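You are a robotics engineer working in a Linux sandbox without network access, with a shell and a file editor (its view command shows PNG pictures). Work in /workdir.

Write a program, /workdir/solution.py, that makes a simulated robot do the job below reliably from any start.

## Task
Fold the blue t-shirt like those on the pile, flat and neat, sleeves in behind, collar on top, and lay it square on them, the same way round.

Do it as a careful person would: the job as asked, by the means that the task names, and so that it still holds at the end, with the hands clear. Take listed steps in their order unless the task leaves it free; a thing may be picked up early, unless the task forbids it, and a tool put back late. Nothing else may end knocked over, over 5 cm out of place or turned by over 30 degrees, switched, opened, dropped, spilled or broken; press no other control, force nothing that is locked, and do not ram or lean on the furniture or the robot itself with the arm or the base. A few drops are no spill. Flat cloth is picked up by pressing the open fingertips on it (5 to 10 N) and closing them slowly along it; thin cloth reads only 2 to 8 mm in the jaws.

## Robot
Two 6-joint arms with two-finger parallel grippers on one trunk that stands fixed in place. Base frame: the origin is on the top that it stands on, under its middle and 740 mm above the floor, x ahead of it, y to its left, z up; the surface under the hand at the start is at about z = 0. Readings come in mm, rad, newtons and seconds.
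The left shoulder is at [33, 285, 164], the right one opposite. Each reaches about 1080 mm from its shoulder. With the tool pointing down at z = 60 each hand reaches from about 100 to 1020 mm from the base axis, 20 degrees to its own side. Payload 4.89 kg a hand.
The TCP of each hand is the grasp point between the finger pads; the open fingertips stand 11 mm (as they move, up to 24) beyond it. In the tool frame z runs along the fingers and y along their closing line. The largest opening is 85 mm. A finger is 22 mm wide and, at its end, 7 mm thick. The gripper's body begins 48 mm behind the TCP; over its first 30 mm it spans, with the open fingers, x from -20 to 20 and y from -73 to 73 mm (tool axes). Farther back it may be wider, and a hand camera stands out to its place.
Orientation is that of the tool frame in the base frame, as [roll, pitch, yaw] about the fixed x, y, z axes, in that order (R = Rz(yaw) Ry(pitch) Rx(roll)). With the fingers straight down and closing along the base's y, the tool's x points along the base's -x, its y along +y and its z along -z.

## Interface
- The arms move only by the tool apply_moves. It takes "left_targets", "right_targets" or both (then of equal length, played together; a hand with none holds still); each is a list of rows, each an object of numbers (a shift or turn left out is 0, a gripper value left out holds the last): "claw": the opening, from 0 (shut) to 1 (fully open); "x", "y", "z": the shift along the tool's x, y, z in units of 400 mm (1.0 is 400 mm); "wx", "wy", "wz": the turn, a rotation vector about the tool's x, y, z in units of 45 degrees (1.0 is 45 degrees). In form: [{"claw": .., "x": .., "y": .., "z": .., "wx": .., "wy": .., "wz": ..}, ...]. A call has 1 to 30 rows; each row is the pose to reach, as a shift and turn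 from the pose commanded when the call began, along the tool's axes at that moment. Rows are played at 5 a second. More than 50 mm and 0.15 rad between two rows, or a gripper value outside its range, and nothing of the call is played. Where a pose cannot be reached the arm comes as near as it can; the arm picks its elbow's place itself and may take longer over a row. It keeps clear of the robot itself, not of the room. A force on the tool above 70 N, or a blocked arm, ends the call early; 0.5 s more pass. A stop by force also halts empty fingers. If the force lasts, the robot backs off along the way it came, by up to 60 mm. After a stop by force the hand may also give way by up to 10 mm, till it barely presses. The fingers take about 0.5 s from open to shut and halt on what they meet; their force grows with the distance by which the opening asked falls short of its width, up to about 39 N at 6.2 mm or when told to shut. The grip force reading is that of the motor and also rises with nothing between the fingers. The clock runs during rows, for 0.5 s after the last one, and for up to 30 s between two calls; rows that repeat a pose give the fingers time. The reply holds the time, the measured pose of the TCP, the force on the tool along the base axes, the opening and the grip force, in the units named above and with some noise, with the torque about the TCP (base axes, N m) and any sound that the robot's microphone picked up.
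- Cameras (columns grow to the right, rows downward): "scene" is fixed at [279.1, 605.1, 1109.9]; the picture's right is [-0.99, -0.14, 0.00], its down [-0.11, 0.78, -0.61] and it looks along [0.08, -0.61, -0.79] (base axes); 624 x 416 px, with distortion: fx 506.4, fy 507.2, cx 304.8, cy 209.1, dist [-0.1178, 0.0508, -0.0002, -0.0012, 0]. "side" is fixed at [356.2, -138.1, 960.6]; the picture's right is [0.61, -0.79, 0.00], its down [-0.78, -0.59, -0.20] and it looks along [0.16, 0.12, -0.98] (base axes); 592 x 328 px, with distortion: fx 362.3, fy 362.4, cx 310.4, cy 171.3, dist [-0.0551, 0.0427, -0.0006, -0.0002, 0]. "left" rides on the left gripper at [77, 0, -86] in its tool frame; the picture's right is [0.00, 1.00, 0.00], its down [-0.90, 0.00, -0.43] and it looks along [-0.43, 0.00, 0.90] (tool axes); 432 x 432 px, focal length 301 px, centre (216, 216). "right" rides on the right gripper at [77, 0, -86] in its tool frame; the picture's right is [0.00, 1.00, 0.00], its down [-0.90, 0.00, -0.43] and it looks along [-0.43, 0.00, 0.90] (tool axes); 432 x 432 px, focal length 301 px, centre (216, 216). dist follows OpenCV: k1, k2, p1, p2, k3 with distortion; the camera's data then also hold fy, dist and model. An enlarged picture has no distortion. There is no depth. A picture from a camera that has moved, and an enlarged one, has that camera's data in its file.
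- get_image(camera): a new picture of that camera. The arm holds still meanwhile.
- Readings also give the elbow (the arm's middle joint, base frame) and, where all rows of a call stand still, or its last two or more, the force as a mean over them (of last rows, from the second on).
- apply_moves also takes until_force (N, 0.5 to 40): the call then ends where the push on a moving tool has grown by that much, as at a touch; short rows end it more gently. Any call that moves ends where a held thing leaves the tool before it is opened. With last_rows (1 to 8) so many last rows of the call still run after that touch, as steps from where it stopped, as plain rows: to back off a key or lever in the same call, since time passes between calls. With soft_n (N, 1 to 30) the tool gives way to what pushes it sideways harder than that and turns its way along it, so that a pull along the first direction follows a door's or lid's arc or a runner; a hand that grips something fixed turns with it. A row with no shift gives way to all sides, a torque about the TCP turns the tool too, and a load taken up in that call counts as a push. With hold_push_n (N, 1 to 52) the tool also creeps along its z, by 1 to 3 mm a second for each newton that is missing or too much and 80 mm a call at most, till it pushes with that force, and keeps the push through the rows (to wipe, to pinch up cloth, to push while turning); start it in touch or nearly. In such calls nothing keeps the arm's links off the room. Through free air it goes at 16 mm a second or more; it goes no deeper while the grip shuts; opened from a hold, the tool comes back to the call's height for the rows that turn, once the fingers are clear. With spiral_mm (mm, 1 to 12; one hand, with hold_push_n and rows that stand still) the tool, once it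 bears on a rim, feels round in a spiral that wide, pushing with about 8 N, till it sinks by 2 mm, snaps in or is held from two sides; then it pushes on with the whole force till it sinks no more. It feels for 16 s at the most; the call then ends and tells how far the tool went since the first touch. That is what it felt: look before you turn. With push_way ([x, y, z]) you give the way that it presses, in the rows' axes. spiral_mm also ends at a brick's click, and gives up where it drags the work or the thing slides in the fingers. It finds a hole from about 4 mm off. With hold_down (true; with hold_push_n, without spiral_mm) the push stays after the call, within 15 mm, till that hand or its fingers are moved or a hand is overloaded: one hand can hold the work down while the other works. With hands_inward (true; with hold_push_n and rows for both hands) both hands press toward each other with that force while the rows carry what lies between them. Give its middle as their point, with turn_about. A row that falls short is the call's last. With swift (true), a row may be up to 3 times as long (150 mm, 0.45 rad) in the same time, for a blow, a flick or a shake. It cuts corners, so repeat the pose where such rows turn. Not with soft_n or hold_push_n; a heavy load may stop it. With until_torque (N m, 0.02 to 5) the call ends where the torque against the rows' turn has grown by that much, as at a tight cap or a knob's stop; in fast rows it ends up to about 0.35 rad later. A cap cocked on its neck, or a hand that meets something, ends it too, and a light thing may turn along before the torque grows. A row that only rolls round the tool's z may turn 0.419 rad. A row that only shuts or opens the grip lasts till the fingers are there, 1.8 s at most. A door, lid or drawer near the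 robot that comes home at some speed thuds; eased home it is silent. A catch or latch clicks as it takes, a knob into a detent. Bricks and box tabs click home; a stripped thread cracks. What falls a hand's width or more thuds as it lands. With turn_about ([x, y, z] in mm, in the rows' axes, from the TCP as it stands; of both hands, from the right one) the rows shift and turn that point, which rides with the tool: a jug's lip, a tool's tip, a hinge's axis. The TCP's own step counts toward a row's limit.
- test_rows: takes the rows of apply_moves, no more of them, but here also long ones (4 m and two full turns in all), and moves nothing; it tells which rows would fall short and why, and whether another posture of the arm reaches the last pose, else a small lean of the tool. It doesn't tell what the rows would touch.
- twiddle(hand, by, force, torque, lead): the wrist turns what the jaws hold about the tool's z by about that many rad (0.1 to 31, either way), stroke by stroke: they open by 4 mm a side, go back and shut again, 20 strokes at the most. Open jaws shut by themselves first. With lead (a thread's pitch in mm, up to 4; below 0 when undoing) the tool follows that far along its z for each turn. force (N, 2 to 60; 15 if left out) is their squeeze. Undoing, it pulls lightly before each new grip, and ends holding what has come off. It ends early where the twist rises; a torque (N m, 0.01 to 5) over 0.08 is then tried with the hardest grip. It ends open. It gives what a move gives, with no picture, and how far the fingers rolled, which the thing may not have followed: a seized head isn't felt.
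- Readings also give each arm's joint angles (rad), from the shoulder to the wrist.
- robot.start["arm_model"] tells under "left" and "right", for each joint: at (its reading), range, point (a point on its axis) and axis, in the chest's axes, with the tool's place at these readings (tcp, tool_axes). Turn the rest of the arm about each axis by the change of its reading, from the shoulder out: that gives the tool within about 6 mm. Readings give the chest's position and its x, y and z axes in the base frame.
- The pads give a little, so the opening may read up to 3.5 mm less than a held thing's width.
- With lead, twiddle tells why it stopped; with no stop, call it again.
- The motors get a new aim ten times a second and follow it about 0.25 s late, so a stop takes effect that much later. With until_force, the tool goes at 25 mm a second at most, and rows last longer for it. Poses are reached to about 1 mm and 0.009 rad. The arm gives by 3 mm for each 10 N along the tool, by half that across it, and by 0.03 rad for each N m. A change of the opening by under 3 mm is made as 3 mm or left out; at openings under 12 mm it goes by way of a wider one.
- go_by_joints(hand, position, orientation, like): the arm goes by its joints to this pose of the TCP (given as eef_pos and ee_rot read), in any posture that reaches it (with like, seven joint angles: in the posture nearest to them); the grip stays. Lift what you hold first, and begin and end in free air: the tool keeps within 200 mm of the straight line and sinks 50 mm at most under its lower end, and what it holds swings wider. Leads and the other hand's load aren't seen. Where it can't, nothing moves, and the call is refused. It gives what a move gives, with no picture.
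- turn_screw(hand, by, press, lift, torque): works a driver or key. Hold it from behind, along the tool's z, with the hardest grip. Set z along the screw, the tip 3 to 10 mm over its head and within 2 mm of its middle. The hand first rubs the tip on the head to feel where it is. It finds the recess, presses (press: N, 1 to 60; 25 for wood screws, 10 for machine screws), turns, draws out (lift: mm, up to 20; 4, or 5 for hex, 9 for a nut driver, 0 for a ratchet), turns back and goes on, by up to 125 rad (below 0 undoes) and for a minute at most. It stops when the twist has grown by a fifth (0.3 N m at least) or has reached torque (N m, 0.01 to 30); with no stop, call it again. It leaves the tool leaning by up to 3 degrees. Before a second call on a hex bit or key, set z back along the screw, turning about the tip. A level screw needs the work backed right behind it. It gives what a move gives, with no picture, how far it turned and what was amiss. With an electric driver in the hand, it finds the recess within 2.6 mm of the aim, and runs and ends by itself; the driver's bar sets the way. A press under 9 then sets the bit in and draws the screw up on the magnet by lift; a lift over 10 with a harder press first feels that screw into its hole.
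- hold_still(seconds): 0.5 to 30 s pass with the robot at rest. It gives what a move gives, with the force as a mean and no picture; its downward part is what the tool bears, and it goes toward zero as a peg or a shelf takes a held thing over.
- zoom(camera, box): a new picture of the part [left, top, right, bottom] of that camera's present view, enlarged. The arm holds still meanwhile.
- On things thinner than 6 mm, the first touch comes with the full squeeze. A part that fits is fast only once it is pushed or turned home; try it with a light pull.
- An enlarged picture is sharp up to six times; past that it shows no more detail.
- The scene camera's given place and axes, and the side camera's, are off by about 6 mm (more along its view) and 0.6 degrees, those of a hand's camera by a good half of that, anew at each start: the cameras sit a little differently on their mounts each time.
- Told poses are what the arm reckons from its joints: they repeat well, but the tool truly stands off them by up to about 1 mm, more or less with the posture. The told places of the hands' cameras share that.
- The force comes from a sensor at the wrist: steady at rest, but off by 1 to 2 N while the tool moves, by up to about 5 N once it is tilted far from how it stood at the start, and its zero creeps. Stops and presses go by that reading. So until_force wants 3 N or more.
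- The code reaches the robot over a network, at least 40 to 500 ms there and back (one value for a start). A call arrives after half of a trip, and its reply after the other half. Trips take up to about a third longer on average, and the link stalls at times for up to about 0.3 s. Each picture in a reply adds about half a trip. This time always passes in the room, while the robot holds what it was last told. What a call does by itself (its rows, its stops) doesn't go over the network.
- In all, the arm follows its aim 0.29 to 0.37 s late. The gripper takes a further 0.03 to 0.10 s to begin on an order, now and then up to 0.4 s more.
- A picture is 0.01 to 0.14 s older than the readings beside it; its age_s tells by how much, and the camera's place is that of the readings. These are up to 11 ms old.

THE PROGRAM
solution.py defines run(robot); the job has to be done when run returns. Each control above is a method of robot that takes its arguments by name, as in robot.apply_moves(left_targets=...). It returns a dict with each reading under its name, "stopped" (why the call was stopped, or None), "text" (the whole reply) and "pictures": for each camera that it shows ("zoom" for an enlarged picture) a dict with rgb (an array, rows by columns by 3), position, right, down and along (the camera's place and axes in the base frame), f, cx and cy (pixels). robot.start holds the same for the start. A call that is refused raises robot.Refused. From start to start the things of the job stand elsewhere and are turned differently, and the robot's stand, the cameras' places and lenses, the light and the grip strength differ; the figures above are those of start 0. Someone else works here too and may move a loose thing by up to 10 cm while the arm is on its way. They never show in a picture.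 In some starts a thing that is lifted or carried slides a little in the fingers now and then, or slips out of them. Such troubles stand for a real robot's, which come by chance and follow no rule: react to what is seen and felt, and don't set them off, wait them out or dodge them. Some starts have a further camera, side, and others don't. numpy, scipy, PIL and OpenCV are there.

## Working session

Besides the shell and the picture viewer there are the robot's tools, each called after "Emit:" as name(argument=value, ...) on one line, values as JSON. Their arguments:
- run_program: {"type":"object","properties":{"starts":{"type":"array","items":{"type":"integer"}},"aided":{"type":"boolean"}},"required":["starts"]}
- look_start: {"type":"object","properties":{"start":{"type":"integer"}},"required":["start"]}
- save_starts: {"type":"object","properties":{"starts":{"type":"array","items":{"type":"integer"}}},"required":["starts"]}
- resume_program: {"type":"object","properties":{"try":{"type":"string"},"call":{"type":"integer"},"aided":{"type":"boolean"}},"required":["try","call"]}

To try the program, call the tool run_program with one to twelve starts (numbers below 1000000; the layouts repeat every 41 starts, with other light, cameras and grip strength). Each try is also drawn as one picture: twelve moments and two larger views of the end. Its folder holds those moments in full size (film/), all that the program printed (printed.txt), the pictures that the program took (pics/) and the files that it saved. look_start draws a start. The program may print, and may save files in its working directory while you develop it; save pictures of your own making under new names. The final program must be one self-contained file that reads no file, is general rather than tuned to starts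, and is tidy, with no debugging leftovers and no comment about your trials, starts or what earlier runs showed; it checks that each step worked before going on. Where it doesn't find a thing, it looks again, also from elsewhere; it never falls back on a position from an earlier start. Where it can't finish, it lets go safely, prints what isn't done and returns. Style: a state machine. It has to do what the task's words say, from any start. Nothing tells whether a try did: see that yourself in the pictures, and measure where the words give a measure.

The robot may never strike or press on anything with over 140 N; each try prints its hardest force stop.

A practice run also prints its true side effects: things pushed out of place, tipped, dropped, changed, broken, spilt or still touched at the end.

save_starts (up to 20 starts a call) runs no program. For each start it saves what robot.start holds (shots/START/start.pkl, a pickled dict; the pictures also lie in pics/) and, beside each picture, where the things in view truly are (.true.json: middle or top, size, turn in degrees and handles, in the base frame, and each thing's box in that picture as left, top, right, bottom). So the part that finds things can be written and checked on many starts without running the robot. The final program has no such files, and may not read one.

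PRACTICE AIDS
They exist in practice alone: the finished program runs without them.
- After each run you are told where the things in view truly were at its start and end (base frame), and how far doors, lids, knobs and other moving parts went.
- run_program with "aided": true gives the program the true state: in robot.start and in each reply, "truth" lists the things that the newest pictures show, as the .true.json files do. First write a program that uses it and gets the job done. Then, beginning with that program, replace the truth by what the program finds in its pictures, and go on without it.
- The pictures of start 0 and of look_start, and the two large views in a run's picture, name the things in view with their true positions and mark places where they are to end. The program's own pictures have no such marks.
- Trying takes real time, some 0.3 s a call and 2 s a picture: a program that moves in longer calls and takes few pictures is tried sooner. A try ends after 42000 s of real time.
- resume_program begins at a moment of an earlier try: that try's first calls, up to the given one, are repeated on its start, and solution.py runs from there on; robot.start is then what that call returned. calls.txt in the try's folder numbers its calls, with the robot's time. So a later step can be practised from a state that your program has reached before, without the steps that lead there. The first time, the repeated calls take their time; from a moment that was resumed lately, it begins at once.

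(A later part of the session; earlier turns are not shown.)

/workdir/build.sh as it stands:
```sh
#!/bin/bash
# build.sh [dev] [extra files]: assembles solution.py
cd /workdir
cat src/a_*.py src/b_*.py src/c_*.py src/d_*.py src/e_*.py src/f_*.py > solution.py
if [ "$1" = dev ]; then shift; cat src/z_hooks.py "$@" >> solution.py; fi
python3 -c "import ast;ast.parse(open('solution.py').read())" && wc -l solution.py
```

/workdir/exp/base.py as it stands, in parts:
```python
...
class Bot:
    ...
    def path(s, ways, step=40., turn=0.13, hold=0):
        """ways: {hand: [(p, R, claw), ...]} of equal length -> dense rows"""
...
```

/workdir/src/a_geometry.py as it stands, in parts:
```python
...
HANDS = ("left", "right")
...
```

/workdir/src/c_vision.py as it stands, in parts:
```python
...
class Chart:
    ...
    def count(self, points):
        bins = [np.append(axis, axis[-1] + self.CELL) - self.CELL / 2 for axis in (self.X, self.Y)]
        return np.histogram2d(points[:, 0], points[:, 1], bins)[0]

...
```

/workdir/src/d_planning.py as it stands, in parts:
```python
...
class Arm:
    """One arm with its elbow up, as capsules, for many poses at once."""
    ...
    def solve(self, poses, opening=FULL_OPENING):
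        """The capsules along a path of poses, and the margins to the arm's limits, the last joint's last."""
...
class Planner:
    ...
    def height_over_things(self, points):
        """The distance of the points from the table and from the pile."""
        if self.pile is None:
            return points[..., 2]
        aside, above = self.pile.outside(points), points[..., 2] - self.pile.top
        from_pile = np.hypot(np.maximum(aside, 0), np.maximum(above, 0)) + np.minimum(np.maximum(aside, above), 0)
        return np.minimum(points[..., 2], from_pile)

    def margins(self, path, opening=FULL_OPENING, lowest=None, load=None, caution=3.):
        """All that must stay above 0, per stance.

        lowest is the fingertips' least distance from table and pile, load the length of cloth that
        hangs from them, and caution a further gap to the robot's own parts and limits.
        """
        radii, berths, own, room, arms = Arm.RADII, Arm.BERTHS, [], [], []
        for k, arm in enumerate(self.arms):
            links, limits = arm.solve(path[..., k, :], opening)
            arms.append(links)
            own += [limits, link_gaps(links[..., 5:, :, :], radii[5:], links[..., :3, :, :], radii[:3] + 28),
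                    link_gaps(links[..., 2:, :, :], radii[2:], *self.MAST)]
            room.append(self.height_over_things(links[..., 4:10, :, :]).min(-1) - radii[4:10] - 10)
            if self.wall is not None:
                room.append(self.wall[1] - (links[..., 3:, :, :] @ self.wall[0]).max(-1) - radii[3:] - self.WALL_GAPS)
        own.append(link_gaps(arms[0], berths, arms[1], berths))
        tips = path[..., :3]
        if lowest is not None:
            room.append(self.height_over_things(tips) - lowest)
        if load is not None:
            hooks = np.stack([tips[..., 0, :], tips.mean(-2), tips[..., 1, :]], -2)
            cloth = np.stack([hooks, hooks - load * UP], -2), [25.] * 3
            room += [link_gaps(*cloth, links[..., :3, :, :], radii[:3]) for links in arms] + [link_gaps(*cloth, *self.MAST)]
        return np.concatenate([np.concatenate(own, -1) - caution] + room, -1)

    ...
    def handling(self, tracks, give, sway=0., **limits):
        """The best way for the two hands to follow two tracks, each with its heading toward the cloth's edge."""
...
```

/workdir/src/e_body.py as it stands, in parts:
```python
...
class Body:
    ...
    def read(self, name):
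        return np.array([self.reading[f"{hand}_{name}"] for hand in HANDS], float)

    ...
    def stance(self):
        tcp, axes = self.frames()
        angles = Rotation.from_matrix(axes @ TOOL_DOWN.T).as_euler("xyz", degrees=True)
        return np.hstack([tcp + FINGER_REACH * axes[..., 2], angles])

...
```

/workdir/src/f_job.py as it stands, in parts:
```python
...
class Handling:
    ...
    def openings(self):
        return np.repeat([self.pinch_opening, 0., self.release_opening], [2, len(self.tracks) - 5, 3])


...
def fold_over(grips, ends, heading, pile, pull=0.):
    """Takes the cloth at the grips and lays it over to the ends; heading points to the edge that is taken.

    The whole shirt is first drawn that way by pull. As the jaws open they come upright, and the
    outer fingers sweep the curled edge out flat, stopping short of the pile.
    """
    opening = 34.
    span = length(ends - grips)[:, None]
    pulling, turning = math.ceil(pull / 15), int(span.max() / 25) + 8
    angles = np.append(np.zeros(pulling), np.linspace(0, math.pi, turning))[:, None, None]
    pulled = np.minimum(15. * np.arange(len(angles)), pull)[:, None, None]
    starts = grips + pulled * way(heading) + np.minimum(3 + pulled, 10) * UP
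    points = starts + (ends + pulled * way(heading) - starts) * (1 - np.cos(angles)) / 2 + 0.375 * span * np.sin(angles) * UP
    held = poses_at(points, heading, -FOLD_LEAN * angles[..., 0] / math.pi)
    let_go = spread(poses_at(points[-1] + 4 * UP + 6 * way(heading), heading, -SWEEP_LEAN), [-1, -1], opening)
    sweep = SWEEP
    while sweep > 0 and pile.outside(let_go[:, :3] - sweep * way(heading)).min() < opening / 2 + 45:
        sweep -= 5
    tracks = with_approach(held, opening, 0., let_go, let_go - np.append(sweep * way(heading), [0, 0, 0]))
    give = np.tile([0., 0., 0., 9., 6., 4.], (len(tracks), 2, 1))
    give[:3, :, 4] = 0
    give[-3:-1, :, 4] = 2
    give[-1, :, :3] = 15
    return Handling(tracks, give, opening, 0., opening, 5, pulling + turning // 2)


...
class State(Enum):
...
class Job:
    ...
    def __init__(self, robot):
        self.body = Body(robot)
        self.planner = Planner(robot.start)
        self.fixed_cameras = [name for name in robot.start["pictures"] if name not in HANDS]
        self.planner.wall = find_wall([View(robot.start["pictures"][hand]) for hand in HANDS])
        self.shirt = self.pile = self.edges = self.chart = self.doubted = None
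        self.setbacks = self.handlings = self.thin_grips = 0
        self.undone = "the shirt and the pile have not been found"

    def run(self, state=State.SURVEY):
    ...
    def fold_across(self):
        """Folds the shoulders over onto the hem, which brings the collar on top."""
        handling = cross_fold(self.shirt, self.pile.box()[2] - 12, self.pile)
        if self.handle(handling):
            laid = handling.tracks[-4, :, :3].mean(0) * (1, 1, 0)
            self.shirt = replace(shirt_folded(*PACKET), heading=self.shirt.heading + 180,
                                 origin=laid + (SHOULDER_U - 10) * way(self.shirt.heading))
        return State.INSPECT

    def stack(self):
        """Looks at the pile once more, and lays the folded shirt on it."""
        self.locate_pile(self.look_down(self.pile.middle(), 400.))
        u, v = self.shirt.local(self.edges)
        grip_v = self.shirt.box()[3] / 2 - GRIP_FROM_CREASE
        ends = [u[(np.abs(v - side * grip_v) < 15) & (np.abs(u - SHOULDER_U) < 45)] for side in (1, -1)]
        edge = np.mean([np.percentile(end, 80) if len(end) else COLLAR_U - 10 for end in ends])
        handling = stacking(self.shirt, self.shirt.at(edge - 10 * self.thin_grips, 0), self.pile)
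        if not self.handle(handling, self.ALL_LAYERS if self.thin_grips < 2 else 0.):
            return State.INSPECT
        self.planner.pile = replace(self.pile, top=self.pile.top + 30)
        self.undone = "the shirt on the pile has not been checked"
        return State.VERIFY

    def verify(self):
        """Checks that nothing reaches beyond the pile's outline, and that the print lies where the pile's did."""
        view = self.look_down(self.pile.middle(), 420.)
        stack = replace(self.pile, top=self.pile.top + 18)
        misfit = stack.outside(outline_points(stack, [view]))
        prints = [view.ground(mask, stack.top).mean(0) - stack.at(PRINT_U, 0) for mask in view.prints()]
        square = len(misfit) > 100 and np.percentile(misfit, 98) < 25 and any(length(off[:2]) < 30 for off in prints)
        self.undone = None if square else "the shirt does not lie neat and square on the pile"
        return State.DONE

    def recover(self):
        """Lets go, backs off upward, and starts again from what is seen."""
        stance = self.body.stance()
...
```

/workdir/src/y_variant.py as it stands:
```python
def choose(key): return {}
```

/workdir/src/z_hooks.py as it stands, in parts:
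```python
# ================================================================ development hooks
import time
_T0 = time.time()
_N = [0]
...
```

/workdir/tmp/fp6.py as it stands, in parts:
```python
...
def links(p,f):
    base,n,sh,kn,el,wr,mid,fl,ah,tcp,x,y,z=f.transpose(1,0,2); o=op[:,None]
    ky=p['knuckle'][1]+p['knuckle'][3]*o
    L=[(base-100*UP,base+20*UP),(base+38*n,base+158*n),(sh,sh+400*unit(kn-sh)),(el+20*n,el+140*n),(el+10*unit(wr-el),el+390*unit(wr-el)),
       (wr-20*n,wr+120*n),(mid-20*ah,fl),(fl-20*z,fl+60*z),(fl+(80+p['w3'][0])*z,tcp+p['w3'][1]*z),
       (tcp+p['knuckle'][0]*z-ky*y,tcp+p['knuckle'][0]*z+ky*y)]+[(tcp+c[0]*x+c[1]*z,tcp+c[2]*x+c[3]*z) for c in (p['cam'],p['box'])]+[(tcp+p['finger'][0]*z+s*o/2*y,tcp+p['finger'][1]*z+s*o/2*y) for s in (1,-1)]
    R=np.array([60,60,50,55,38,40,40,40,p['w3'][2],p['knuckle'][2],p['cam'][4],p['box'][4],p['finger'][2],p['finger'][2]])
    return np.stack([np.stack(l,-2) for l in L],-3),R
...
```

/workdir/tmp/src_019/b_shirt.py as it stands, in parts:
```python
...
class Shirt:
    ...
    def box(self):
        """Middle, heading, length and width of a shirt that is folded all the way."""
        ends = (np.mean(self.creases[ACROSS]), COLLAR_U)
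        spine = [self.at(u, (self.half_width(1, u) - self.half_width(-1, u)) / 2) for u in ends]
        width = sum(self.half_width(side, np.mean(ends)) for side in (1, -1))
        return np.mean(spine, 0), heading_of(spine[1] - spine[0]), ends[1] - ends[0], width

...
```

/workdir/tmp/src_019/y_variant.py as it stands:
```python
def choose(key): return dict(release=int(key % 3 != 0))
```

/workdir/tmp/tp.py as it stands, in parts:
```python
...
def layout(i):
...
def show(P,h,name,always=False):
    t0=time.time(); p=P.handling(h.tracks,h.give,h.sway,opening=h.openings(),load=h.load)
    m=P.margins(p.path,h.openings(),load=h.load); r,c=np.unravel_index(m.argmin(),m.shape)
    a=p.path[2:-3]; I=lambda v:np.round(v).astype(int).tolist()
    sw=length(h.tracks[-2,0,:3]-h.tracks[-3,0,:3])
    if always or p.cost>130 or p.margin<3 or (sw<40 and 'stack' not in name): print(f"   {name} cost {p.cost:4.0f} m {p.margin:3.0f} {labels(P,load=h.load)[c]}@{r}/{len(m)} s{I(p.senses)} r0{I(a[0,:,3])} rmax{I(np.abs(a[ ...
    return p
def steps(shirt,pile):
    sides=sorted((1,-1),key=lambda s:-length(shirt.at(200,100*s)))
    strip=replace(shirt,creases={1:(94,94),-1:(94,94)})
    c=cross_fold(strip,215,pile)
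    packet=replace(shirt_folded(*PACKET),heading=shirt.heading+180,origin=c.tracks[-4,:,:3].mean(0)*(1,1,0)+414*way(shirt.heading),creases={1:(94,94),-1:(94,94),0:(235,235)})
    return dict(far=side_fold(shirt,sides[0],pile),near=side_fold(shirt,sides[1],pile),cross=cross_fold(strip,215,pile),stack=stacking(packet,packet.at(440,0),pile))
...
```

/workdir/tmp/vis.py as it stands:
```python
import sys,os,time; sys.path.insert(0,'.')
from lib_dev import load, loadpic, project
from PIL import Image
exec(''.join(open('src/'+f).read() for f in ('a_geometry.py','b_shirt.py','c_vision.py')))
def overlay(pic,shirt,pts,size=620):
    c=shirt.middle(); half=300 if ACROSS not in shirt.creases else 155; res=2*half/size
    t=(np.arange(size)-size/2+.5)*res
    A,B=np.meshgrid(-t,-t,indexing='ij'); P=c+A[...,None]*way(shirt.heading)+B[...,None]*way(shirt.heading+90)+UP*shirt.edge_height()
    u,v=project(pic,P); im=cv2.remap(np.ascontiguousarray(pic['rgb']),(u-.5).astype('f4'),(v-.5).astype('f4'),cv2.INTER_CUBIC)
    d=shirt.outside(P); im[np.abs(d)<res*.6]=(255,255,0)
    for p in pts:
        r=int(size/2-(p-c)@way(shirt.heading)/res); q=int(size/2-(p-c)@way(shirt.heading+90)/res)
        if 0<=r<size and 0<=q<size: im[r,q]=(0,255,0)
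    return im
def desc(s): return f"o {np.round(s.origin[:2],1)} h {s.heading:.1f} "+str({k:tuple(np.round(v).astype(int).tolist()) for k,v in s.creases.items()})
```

```bash
cd /workdir && cat tmp/mock2.py tmp/tp.py; cat tmp/finals.py; ls runs | tail -20; ls runs/021_start101
```

```text
"""Kinematic mock with synthetic pictures: python3 tmp/mock2.py start..."""
import sys
ARGS=sys.argv[1:]
__name__='x'
exec(open('tmp/tp.py').read())
VARIANT=dict(release=1)
class Mock:
    class Refused(Exception): pass
    def __init__(s,i):
        d,s.P,s.shirt,s.pile=layout(i); s.start=d; s.cur={k:v for k,v in d.items() if k!='pictures'}; s.calls=0; s.rows=0; s.on_pile=None; s.worst=(99,'')
    def apply_moves(s,**kw):
        s.calls+=1; path=[]
        for h in HANDS:
            p=np.array(s.cur[h+'_eef_pos']); R=Rotation.from_euler('xyz',s.cur[h+'_ee_rot']); rows=kw[h+'_targets']; assert 1<=len(rows)<=30
            W=[(p,R)]+[(p+R.apply([r[k]*400 for k in 'xyz']),R*Rotation.from_rotvec([r['w'+k]*math.pi/4 for k in 'xyz'])) for r in rows]
            for a,b in zip(W,W[1:]):
                assert np.linalg.norm(a[0]-b[0])<=50 and (a[1].inv()*b[1]).magnitude()<=.15,('step',np.linalg.norm(a[0]-b[0]),(a[1].inv()*b[1]).magnitude())
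            path.append([np.append(q+24*Q.as_matrix()[:,2],Rotation.from_matrix(Q.as_matrix()@TOOL_DOWN.T).as_euler('xyz',degrees=True)) for q,Q in W])
            s.cur[h+'_eef_pos']=list(W[-1][0]); s.cur[h+'_ee_rot']=list(W[-1][1].as_euler('xyz')); s.cur[h+'_opening']=max(rows[-1]['claw']*85,4)
        s.rows+=len(rows)
        m=s.P.margins(np.array(path).transpose(1,0,2),np.array([rows[0]['claw']]+[r['claw'] for r in rows])*85)[1:]; r,c=np.unravel_index(m.argmin(),m.shape)
        if m.min()<s.worst[0]: s.worst=(round(m.min()),labels(s.P)[c],s.calls)
        return dict(s.cur,stopped=None,text='')
    def test_rows(s,**kw): return dict(text='every row is in reach')
    def get_image(s,camera):
        s.calls+=1
        pic=dict(s.start['pictures'][camera])
        if camera in HANDS:
            p=np.array(s.cur[camera+'_eef_pos']); R=Rotation.from_euler('xyz',s.cur[camera+'_ee_rot'])
            pic.update(position=p+R.apply([77,0,-86]),right=R.apply([0,1,0]),down=R.apply([-.902,0,-.431]),along=R.apply([-.431,0,.902]))
        v=View(pic,np.array([3,-4,5,.3,-.4,.5])); v.rays=v.sights@v.axes; v.slopes=v.sights; rgb=np.zeros(pic['rgb'].shape,np.uint8); rgb[:]=(160,115,88)
        for sh,z in ((s.shirt,5.),(s.pile,54.)):
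            if sh is None: continue
            P=v.position+v.rays*(z-v.position[2])/np.minimum(v.rays[...,2:],-.05)
            rgb[sh.outside(P)<0]=(62,64,135)
            if ACROSS in sh.creases:
                P=v.position+v.rays*(z+8-v.position[2])/np.minimum(v.rays[...,2:],-.05)
                a,b=sh.local(P); rgb[((a-302)/22)**2+(b/45)**2<1]=(235,225,225)
        if camera in HANDS: rgb[(v.slopes[...,1]>.15)&(np.abs(v.slopes[...,0])>.36)]=(40,36,36)
        pic['rgb']=rgb
        return dict(s.cur,pictures={camera:pic})
H=Job.handle
def handle(job,h,*a):
    t0=time.time(); ok=H(job,h,*a); m=job.body.robot; c=dict(m.shirt.creases)
    if ok:
        if h.load: m.shirt=None
        elif len(c)==2: m.shirt=replace(shirt_folded(*PACKET),heading=m.shirt.heading+180,origin=h.tracks[-4,:,:3].mean(0)*(1,1,0)+414*way(m.shirt.heading),creases={1:(94,94),-1:(94,94),0:(235,235)})
        else: c[int(np.sign(m.shirt.local(h.tracks[1,0,:3])[1]))]=(93.,93.); m.shirt=replace(m.shirt,creases=c)
    return ok
Job.handle=handle
for i in ([int(a) for a in ARGS] or range(41)):
    m=Mock(i); t0=time.time(); j=Job(m); j.run()
    print(i,'calls',m.calls,'rows',m.rows,'worst',m.worst,j.body.mounts.get('left',np.zeros(1)).round(1),j.body.mounts.get('right',np.zeros(1)).round(1),'top',j.pile and round(j.pile.top,1),f'{time.time()-t0:.0f}s',flush=True)
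import sys,os,time,pickle; sys.path.insert(0,'.')
from lib_dev import load
exec(''.join(open('src/'+f).read() for f in sorted(os.listdir('src')) if f[0] in 'abcdef'))
VARIANT=dict(release=1)
NAMES="base shoulder upper elbow fore w1 w2 w3 knuckle cam f1 f2".split()
def labels(P,lowest=None,load=None):
    L=[];R=[];M=('post','plate','foot')
    for h in 'LR':
        L+=[h+x for x in('far','near','axis','sing','twist')]+[f'{h}self:{a}-{b}' for a in NAMES[5:] for b in NAMES[:3]]+[f'{h}post:{a}-{b}' for a in NAMES[2:] for b in M]
        R+=[f'{h}floor:{a}' for a in NAMES[4:10]]
        if P.wall is not None: R+=[f'{h}wall:{a}' for a in NAMES[3:]]
    L+=[f'pair:{a}-{b}' for a in NAMES for b in NAMES]
    if lowest is not None: R+=['Llow','Rlow']
    if load is not None: R+=[f'load{i}-{h}{b}' for h in 'LR' for i in range(3) for b in NAMES[:3]]+[f'load{i}-{b}' for i in range(3) for b in M]
    return L+R
def layout(i):
    d,t=load(i); V={c:View(p) for c,p in d['pictures'].items()}
    sh=[x for x in t if x['name']=='blue t-shirt'][0]; pl=sorted([x for x in t if 'folded' in x['name']],key=lambda x:-x['centre'][2])
    oc=np.array(sh['own_corners']); hem=oc[:2].mean(0); shirt=Shirt(hem*[1,1,0],heading_of(np.array(sh['neck'])-hem),{})
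    if pl: hd=pl[0]['yaw']+90; pile=Shirt(np.array(pl[0]['centre'])*[1,1,0]-way(hd)*338,hd,USUAL_CREASES,62.)
    else:
        if i==7: V={c:View(p) for c,p in load(48)[0]['pictures'].items()}
        pile=Chart(V.values(),55.).search(shirt_folded(*PACKET,top=62.))[1]
    P=Planner(d); P.wall=find_wall([V['left'],V['right']]); P.pile=pile
    return d,P,shirt,pile
def show(P,h,name,always=False):
    t0=time.time(); p=P.handling(h.tracks,h.give,h.sway,opening=h.openings(),load=h.load)
    m=P.margins(p.path,h.openings(),load=h.load); r,c=np.unravel_index(m.argmin(),m.shape)
    a=p.path[2:-3]; I=lambda v:np.round(v).astype(int).tolist()
    sw=length(h.tracks[-2,0,:3]-h.tracks[-3,0,:3])
    if always or p.cost>130 or p.margin<3 or (sw<40 and 'stack' not in name): print(f"   {name} cost {p.cost:4.0f} m {p.margin:3.0f} {labels(P,load=h.load)[c]}@{r}/{len(m)} s{I(p.senses)} r0{I(a[0,:,3])} rmax{I(np.abs(a[:,:,3]).max(0))} pmax{I((a[:,:,4]*p.senses).max(0))} end r{I(a[-1,:,3])} p{I(a[-1,:,4]*p.senses)} sweep {sw:.0f} {time.time()-t0:.0f}s",flush=True)
    return p
def steps(shirt,pile):
    sides=sorted((1,-1),key=lambda s:-length(shirt.at(200,100*s)))
    strip=replace(shirt,creases={1:(94,94),-1:(94,94)})
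    c=cross_fold(strip,215,pile)
    packet=replace(shirt_folded(*PACKET),heading=shirt.heading+180,origin=c.tracks[-4,:,:3].mean(0)*(1,1,0)+414*way(shirt.heading),creases={1:(94,94),-1:(94,94),0:(235,235)})
    return dict(far=side_fold(shirt,sides[0],pile),near=side_fold(shirt,sides[1],pile),cross=cross_fold(strip,215,pile),stack=stacking(packet,packet.at(440,0),pile))
if __name__=='__main__':
  for i in ([int(a) for a in sys.argv[1:]] or range(41)):
    d,P,shirt,pile=layout(i)
    for n,h in steps(shirt,pile).items(): show(P,h,f'{i} '+n)
"""finals.py run_glob...: the end of each try from above, with the pile's true-size box"""
import sys
A=sys.argv[1:]
__name__='x'
exec(open('tmp/stages.py').read())
tiles=[];S=400
for run in sorted(r for a in A for r in glob.glob('runs/'+a)):
    L=pictures(run); piles=[s for st,f,s in L if s is not None and s.top]; fs=[f for st,f,s in L if st=='verify']
    if not fs: continue
    m,h,l,w=piles[-1].box(); im,P,res=ortho(loadpic(fs[-1]),m,h,150,78,S)
    u,v=(P-m)@way(h),(P-m)@way(h+90); d=np.maximum(np.abs(u)-114.5,np.abs(v)-94.5)
    im[(np.abs(d)<res*.5)&((np.indices((S,S)).sum(0)//4)%2==0)]=(255,255,0)
    cv2.putText(im,run[5:],(4,14),0,.45,(255,255,255),1); tiles.append(im[:,20:-20] if 0 else im)
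while len(tiles)%4: tiles.append(np.zeros_like(tiles[0]))
Image.fromarray(np.vstack([np.hstack(tiles[i:i+4]) for i in range(0,len(tiles),4)])).save('tmp/m1.png')
019_start4
019_start5
019_start6
019_start7
019_start9
020_start0
020_start1
020_start3
021_start100
021_start101
021_start104
021_start106
021_start107
021_start109
021_start114
021_start119
021_start84
021_start87
021_start89
021_start91
calls.txt
film
film.png
pics
printed.txt
solution.py
```

```bash
cd /workdir && python3 - <<'E'
import re
def sub(f,a,b,n=1):
    s=open(f).read(); assert s.count(a)>=1,(f,a); open(f,'w').write(s.replace(a,b))
sub('src/d_planning.py',"room.append(self.height_over_things(links[..., 4:10, :, :]).min(-1) - radii[4:10] - 10)",
    "room.append(self.height_over_things(links[..., 1:10, :, :]).min(-1) - radii[1:10] - 10)")
sub('tmp/tp.py',"NAMES[4:10]]","NAMES[1:10]]")
sub('src/f_job.py',"self.pile.top + 30)","self.pile.top + 50)")
sub('src/f_job.py',"self.pile.box()[2] - 12","self.pile.box()[2] - 7")
sub('src/f_job.py',"""        self.setbacks = self.handlings = self.thin_grips = 0
""","""        self.setbacks = self.handlings = self.thin_grips = 0
        self.stacked = False
""")
sub('src/f_job.py',"""        self.undone = "the shirt on the pile has not been checked"
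""","""        self.stacked, self.undone = True, "the shirt on the pile has not been checked"
""")
sub('src/f_job.py',"""            return State.DONE
        return State.SURVEY if""","""            return State.DONE
        if self.stacked:
            return State.VERIFY
        return State.SURVEY if""")
# dev log to a file
sub('src/z_hooks.py',"import time\n","import time, builtins\n_LOG = open('dev.log', 'w')\ndef print(*a, **k):\n    k.pop('flush', None); builtins.print(*a, file=_LOG, flush=True, **k)\n    if a and isinstance(a[0], str) and re.match(r'[A-Z_]+:|Not done|The shirt', a[0]): builtins.print(*a)\n")
sub('tmp/mock2.py',"j.pile and round(j.pile.top,1),","j.pile and round(j.pile.top,1),'end',[round(float(j.planner.height_over_things(a.solve(j.body.stance()[None,k])[0][0,1]).min()-60)) for k,a in enumerate(j.planner.arms)],")
E
cat tmp/stages.py | head -30
export OMP_NUM_THREADS=1; (python3 tmp/mock2.py $(seq 0 2 40) > tmp/mA.txt 2>&1 &  python3 tmp/mock2.py $(seq 1 2 39) > tmp/mB.txt 2>&1; wait); cat tmp/mA.txt tmp/mB.txt | sed -e 's/\[[-0-9. ]*\] \[[-0-9. ]*\] top//' | grep -v "^The shirt lies"
```

```text
"""stages.py run_glob...: top views of the inspections and the end, one row a try"""
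import sys,glob,re,json
ARGS=sys.argv[1:]
exec(open('tmp/vis.py').read())
def pictures(run):
    files=[f for f in sorted(glob.glob(run+'/pics/*.png')) if '/000_' not in f]
    txt=open(run+'/printed.txt').read().splitlines()
    out=[];k=0;state=None;last=None
    for l in txt:
        if l.startswith('== '): state=l[3:]
        if re.match(r'\s+\[\d+\] look',l):
            if k<len(files): out.append([state,files[k],None]); k+=1
        m=re.match(r'\s+(shirt|pile) o \[(.*?)\] h (\S+) (\{.*?\})',l)
        if m and out:
            top=float(l.split('top ')[1]) if 'top ' in l else 0.
            out[-1][2]=Shirt(np.append(np.array(m[2].split(),float),0),float(m[3]),eval(m[4]),top)
    return out
def ortho(pic,c,heading,half,z,size):
    res=2*half/size; t=(np.arange(size)-size/2+.5)*res
    A,B=np.meshgrid(-t,-t,indexing='ij'); P=c*[1,1,0]+A[...,None]*way(heading)+B[...,None]*way(heading+90)+UP*z
    u,v=project(pic,P); im=cv2.remap(np.ascontiguousarray(pic['rgb']),(u-.5).astype('f4'),(v-.5).astype('f4'),cv2.INTER_CUBIC)
    return (255*(im/255.)**.75).astype(np.uint8),P,res
if __name__=='__main__':
    rows=[];S=440
    for run in sorted(r for a in ARGS for r in glob.glob('runs/'+a)):
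        L=pictures(run); tiles=[]
        pile=[s for st,f,s in L if s is not None and s.top][-1]
        for st,f,s in L:
            if st=='inspect' and s is not None and s.creases:
                im,P,res=ortho(loadpic(f),s.middle(),s.heading,150 if ACROSS in s.creases else 260,s.edge_height(),S)
0 calls 82 rows 477 worst (5, 'Ltwist', 53)  59.0 end [104, 104] 8s
2 calls 81 rows 447 worst (3, 'Lpost:knuckle-plate', 38)  58.9 end [104, 86] 9s
4 calls 82 rows 484 worst (5, 'Ltwist', 54)  58.9 end [104, 104] 9s
6 calls 82 rows 491 worst (9, 'pair:w3-w2', 57)  59.0 end [104, 104] 10s
8 calls 81 rows 458 worst (9, 'pair:w2-w3', 53)  59.0 end [104, 104] 9s
10 calls 82 rows 464 worst (7, 'Ltwist', 54)  59.0 end [104, 84] 10s
12 calls 82 rows 473 worst (7, 'pair:w2-w3', 53)  58.9 end [104, 104] 9s
14 calls 80 rows 456 worst (8, 'pair:w3-w2', 56)  58.9 end [104, 104] 9s
16 calls 82 rows 482 worst (4, 'Ltwist', 54)  58.9 end [104, 104] 9s
18 calls 82 rows 468 worst (6, 'pair:w2-w3', 54)  58.8 end [104, 104] 10s
20 calls 82 rows 473 worst (8, 'pair:w2-w3', 55)  59.0 end [104, 104] 9s
22 calls 80 rows 443 worst (-1, 'Lwall:knuckle', 23)  59.0 end [104, 104] 13s
24 calls 82 rows 457 worst (3, 'Rnear', 38)  59.1 end [104, 75] 10s
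26 calls 82 rows 464 worst (6, 'Ltwist', 54)  59.1 end [104, 104] 10s
28 calls 79 rows 475 worst (-12, 'Lwall:fore', 1)  58.9 end [104, 104] 15s
30 calls 80 rows 446 worst (6, 'pair:w3-w2', 58)  58.9 end [104, 104] 10s
32 calls 82 rows 462 worst (1, 'Lself:cam-shoulder', 53)  58.8 end [104, 27] 22s
34 calls 80 rows 466 worst (7, 'pair:w2-w3', 53)  59.2 end [104, 104] 8s
36 calls 80 rows 443 worst (9, 'pair:w2-w3', 55)  58.9 end [104, 104] 9s
38 calls 82 rows 472 worst (6, 'Ltwist', 54)  59.1 end [104, 104] 9s
40 calls 82 rows 479 worst (6, 'Ltwist', 53)  59.0 end [104, 104] 9s
1 calls 82 rows 470 worst (6, 'pair:w2-w3', 53)  59.1 end [104, 104] 8s
3 calls 82 rows 471 worst (6, 'pair:w2-w3', 53)  58.8 end [104, 104] 8s
5 calls 81 rows 456 worst (9, 'pair:w2-w3', 54)  58.8 end [104, 89] 8s
7 calls 84 rows 462 worst (-13, 'Rwall:fore', 1)  58.8 end [104, 93] 22s
9 calls 82 rows 469 worst (7, 'pair:w2-w3', 53)  59.1 end [104, 104] 10s
11 calls 79 rows 492 worst (-34, 'Lwall:fore', 1)  58.7 end [104, 104] 10s
13 calls 80 rows 442 worst (7, 'pair:w2-w3', 53)  59.0 end [104, 104] 9s
15 calls 78 rows 442 worst (-26, 'Lwall:fore', 1)  58.9 end [104, 104] 8s
17 calls 82 rows 472 worst (7, 'pair:w2-w3', 54)  58.9 end [104, 104] 8s
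19 calls 79 rows 441 worst (-29, 'Rwall:fore', 1)  59.0 end [104, 82] 24s
21 calls 82 rows 476 worst (6, 'pair:w2-w3', 54)  58.9 end [104, 104] 10s
23 calls 78 rows 455 worst (-28, 'Lwall:fore', 1)  59.2 end [104, 104] 10s
25 calls 80 rows 477 worst (-18, 'Rwall:fore', 1)  58.9 end [104, 97] 23s
27 calls 82 rows 458 worst (2, 'pair:w3-w2', 76)  59.0 end [104, 81] 12s
29 calls 82 rows 469 worst (6, 'Ltwist', 53)  59.1 end [104, 104] 9s
31 calls 82 rows 472 worst (6, 'Ltwist', 54)  59.1 end [104, 89] 9s
33 calls 80 rows 447 worst (7, 'pair:w2-w3', 53)  59.0 end [104, 92] 9s
35 calls 82 rows 481 worst (3, 'Ltwist', 53)  58.9 end [104, 98] 10s
37 calls 80 rows 454 worst (9, 'pair:w2-w3', 52)  59.1 end [104, 79] 11s
39 calls 82 rows 465 worst (7, 'pair:w2-w3', 53)  59.1 end [104, 54] 10s
```

```bash
cd /workdir && sed -i "s#open(run+'/printed.txt')#open(run+('/dev.log' if os.path.exists(run+'/dev.log') else '/printed.txt'))#; s/^import sys,glob,re,json/import sys,glob,re,json,os/" tmp/stages.py && cat > tmp/sh.py <<'E'
import sys
A=sys.argv[1:]
__name__='x'
exec(open('tmp/tp.py').read())
for i in map(int,A):
    d,P,shirt,pile=layout(i); h=steps(shirt,pile)['stack']; p=show(P,h,f'{i} stack',True)
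    P.pile=replace(pile,top=pile.top+40)
    for k,a in enumerate(P.arms):
        L=a.solve(p.path[:,k])[0]
        pts=L[:,1:4,:1]+(L[:,1:4,1:]-L[:,1:4,:1])*np.linspace(0,1,6)[:,None]
        g=(P.height_over_things(pts).min(-1)-Arm.RADII[1:4]).min(-1)
        if g.min()<60: print('    ',HANDS[k],g[-16:].round().astype(int))
E
export OMP_NUM_THREADS=1; python3 tmp/sh.py 7 19 25 32 39 10 27 37 24
```

```text
   7 stack cost  234 m   8 Lpost:w2-post@30/41 s[1, 1] r0[-16, -12] rmax[16, 20] pmax[16, 15] end r[-14, -14] p[-8, -13] sweep 25 9s
     right [64 69 69 68 64 62 58 52 46 43 38 45 56 74 70 63]
   19 stack cost  183 m   9 pair:w2-w3@6/43 s[-1, -1] r0[18, 4] rmax[18, 12] pmax[21, 21] end r[10, 8] p[1, -14] sweep 25 9s
     right [71 70 71 71 70 68 66 63 60 54 46 47 60 73 72 73]
   25 stack cost  332 m   6 Lpost:w2-post@31/41 s[1, -1] r0[-1, -1] rmax[16, 24] pmax[14, 20] end r[-16, 18] p[-5, -16] sweep 25 9s
     right [58 57 59 59 57 55 54 51 46 42 36 41 51 68 62 65]
   32 stack cost   41 m  10 Rself:knuckle-shoulder@37/42 s[1, -1] r0[0, 0] rmax[5, 15] pmax[15, 14] end r[-4, 13] p[0, 0] sweep 25 6s
     right [28 27 23 19 15 11  8  5  4  3  2  2  2  2  2  2]
   39 stack cost   18 m  10 Lfar@21/40 s[1, -1] r0[0, 0] rmax[3, 12] pmax[14, 14] end r[0, 0] p[0, 0] sweep 25 2s
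     right [41 39 35 31 26 24 23 22 22 22 22 21 21 23 23 23]
   10 stack cost   78 m   9 load0-Rshoulder@30/46 s[1, -1] r0[0, 0] rmax[10, 14] pmax[27, 40] end r[4, 1] p[-1, 1] sweep 25 3s
     right [21 21 18 14 12 11 10 10 11 11 11 11 12 15 15 15]
   27 stack cost  113 m   9 pair:w2-upper@29/44 s[1, -1] r0[0, -1] rmax[5, 13] pmax[14, 54] end r[1, 0] p[0, 0] sweep 25 3s
     right [26 25 19 14 10  8  7  7  7  7  7  7  7 10 10 10]
   37 stack cost  123 m   9 pair:w3-w2@32/45 s[1, -1] r0[0, 0] rmax[10, 12] pmax[14, 56] end r[10, -1] p[2, 0] sweep 25 8s
     right [24 23 17 13 10  8  8  7  7  7  7  7  6 10 10 10]
   24 stack cost   25 m   9 Lfar@23/40 s[1, -1] r0[0, 0] rmax[4, 12] pmax[19, 18] end r[0, 0] p[0, 0] sweep 25 2s
     right [53 48 35 24 24 24 25 25 26 27 27 27 27 30 30 30]
```

```bash
cd /workdir && cat > tmp/r0.py <<'E'
import sys
A=sys.argv[1:]
__name__='x'
exec(open('tmp/tp.py').read())
for i in map(int,A):
    d,P,shirt,pile=layout(i)
    for n,h in steps(shirt,pile).items():
        p=P.handling(h.tracks,h.give,h.sway,opening=h.openings(),load=h.load)
        if np.abs(p.path[2,:,3]).max()>9:
            show(P,h,f'{i} {n} was',True)
            h.give[1:3,:,3]=3.5
            show(P,h,f'{i} {n} new',True)
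E
export OMP_NUM_THREADS=1; (python3 tmp/r0.py $(seq 0 2 40) > tmp/mA.txt 2>&1 &  python3 tmp/r0.py $(seq 1 2 39) > tmp/mB.txt 2>&1; wait); cat tmp/mA.txt tmp/mB.txt | cut -c1-125
```

```text
   2 near was cost   22 m   9 Lpost:knuckle-plate@1/22 s[-1, 1] r0[-13, 1] rmax[13, 1] pmax[0, 0] end r[0, 0] p[-38, -38] swe
   2 near new cost   46 m   8 Lpost:knuckle-plate@1/22 s[-1, 1] r0[-7, 0] rmax[7, 0] pmax[0, 0] end r[0, 0] p[-38, -38] sweep
   12 cross was cost   14 m   9 Rnear@25/29 s[-1, 1] r0[-2, -9] rmax[4, 9] pmax[1, 0] end r[0, 2] p[-38, -37] sweep 60 1s
   12 cross new cost   23 m   9 Ltwist@3/29 s[-1, 1] r0[-6, -6] rmax[6, 6] pmax[2, 0] end r[0, 2] p[-38, -38] sweep 60 1s
   22 far was cost  137 m   7 Lwall:knuckle@1/22 s[-1, -1] r0[-23, 0] rmax[23, 0] pmax[0, 0] end r[0, 0] p[-38, -38] sweep 60
   22 far new cost  201 m   6 Lwall:knuckle@1/22 s[1, 1] r0[10, 0] rmax[10, 0] pmax[0, 0] end r[0, 0] p[-38, -38] sweep 60 2s
   28 cross was cost  108 m   8 Rpost:cam-plate@1/29 s[-1, 1] r0[12, -1] rmax[12, 1] pmax[0, 0] end r[0, 0] p[-38, -38] sweep
   28 cross new cost  135 m   8 Rpost:cam-plate@1/29 s[-1, 1] r0[12, -1] rmax[12, 1] pmax[0, 0] end r[0, 0] p[-38, -38] sweep
   32 near was cost   15 m  10 Lnear@2/22 s[1, 1] r0[-14, 0] rmax[14, 0] pmax[0, 0] end r[0, 0] p[-38, -38] sweep 60 1s
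   32 near new cost   42 m  10 Lnear@2/22 s[1, 1] r0[-14, 0] rmax[14, 0] pmax[0, 0] end r[0, 0] p[-38, -38] sweep 60 1s
   32 cross was cost  252 m   9 pair:w3-w2@15/30 s[1, -1] r0[30, -27] rmax[34, 27] pmax[0, 0] end r[-6, -7] p[-38, -36] sweep
   32 cross new cost  439 m   6 pair:w1-w3@0/30 s[1, -1] r0[25, -12] rmax[29, 19] pmax[0, 3] end r[-11, 19] p[-41, -33] sweep
   7 near was cost   11 m  10 Lnear@1/22 s[1, 1] r0[-11, 0] rmax[11, 0] pmax[0, 0] end r[0, 0] p[-38, -38] sweep 60 0s
   7 near new cost   34 m  10 Lnear@1/22 s[1, 1] r0[-11, 0] rmax[11, 0] pmax[0, 0] end r[0, 0] p[-38, -38] sweep 60 0s
   7 cross was cost  168 m  10 Rnear@23/27 s[1, 1] r0[20, -10] rmax[20, 34] pmax[0, 0] end r[0, -34] p[-38, -29] sweep 60 6s
   7 cross new cost  189 m   9 pair:knuckle-shoulder@25/27 s[1, -1] r0[0, 0] rmax[9, 12] pmax[0, 0] end r[9, -12] p[-18, -28]
   7 stack was cost  234 m   8 Lpost:w2-post@30/41 s[1, 1] r0[-16, -12] rmax[16, 20] pmax[16, 15] end r[-14, -14] p[-8, -13] 
   7 stack new cost  250 m   8 Rwall:elbow@38/41 s[1, -1] r0[7, -8] rmax[15, 19] pmax[14, 15] end r[-15, 14] p[-8, -13] sweep
   11 cross was cost   40 m   9 pair:cam-cam@1/27 s[-1, 1] r0[12, -3] rmax[12, 6] pmax[0, 0] end r[0, -6] p[-38, -34] sweep 4
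   11 cross new cost   66 m   9 Lnear@1/27 s[-1, 1] r0[8, -2] rmax[8, 6] pmax[0, 0] end r[0, -6] p[-38, -34] sweep 45 1s
   19 far was cost   60 m   8 Lwall:knuckle@1/22 s[-1, -1] r0[-15, 0] rmax[15, 0] pmax[0, 0] end r[0, 0] p[-38, -38] sweep 60
   19 far new cost   86 m   6 Lwall:knuckle@1/22 s[1, -1] r0[6, 0] rmax[6, 0] pmax[0, 0] end r[0, 0] p[-38, -38] sweep 60 0s
   19 near was cost  136 m   5 Rpost:f1-plate@0/22 s[1, 1] r0[0, 28] rmax[0, 28] pmax[0, 0] end r[0, 0] p[-38, -38] sweep 60 
   19 near new cost  246 m   6 Rpost:f1-plate@0/22 s[1, 1] r0[0, 22] rmax[0, 22] pmax[0, 0] end r[0, 0] p[-38, -38] sweep 60 
   19 stack was cost  183 m   9 pair:w2-w3@6/43 s[-1, -1] r0[18, 4] rmax[18, 12] pmax[21, 21] end r[10, 8] p[1, -14] sweep 25
   19 stack new cost  227 m   9 pair:w2-w3@6/43 s[-1, -1] r0[16, 4] rmax[16, 12] pmax[21, 21] end r[10, 8] p[1, -14] sweep 25
   25 near was cost   92 m   7 Rpost:f1-plate@0/22 s[-1, 1] r0[24, -13] rmax[24, 13] pmax[0, 0] end r[0, 0] p[-38, -38] sweep
   25 near new cost  204 m   7 Rpost:f1-plate@0/22 s[1, 1] r0[-22, -11] rmax[22, 11] pmax[0, 0] end r[0, 0] p[-38, -38] sweep
```

```bash
cd /workdir && python3 - <<'E'
def sub(f,a,b,n=1):
    s=open(f).read(); assert s.count(a)>=1,(f,a); open(f,'w').write(s.replace(a,b))
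sub('src/f_job.py',"    give[:3, :, 4] = 0\n","    give[:3, :, 4] = 0\n    give[1:3, :, 3] = 4\n")
E
export OMP_NUM_THREADS=1; python3 tmp/mock2.py 7 19 25 32 22| sed -e 's/\[[-0-9. ]*\] \[[-0-9. ]*\] top//'; ./build.sh dev src/y_variant.py
```

```text
The shirt lies folded on the pile.
7 calls 84 rows 468 worst (-13, 'Rwall:fore', 1)  58.8 end [104, 93] 22s
The shirt lies folded on the pile.
19 calls 79 rows 454 worst (-29, 'Rwall:fore', 1)  59.0 end [104, 37] 27s
The shirt lies folded on the pile.
25 calls 78 rows 448 worst (-18, 'Rwall:fore', 1)  58.9 end [104, 97] 27s
The shirt lies folded on the pile.
32 calls 82 rows 462 worst (2, 'pair:w3-w3', 81)  58.8 end [104, 27] 22s
The shirt lies folded on the pile.
22 calls 80 rows 442 worst (-4, 'Lwall:knuckle', 23)  59.0 end [104, 104] 12s
1238 solution.py
```

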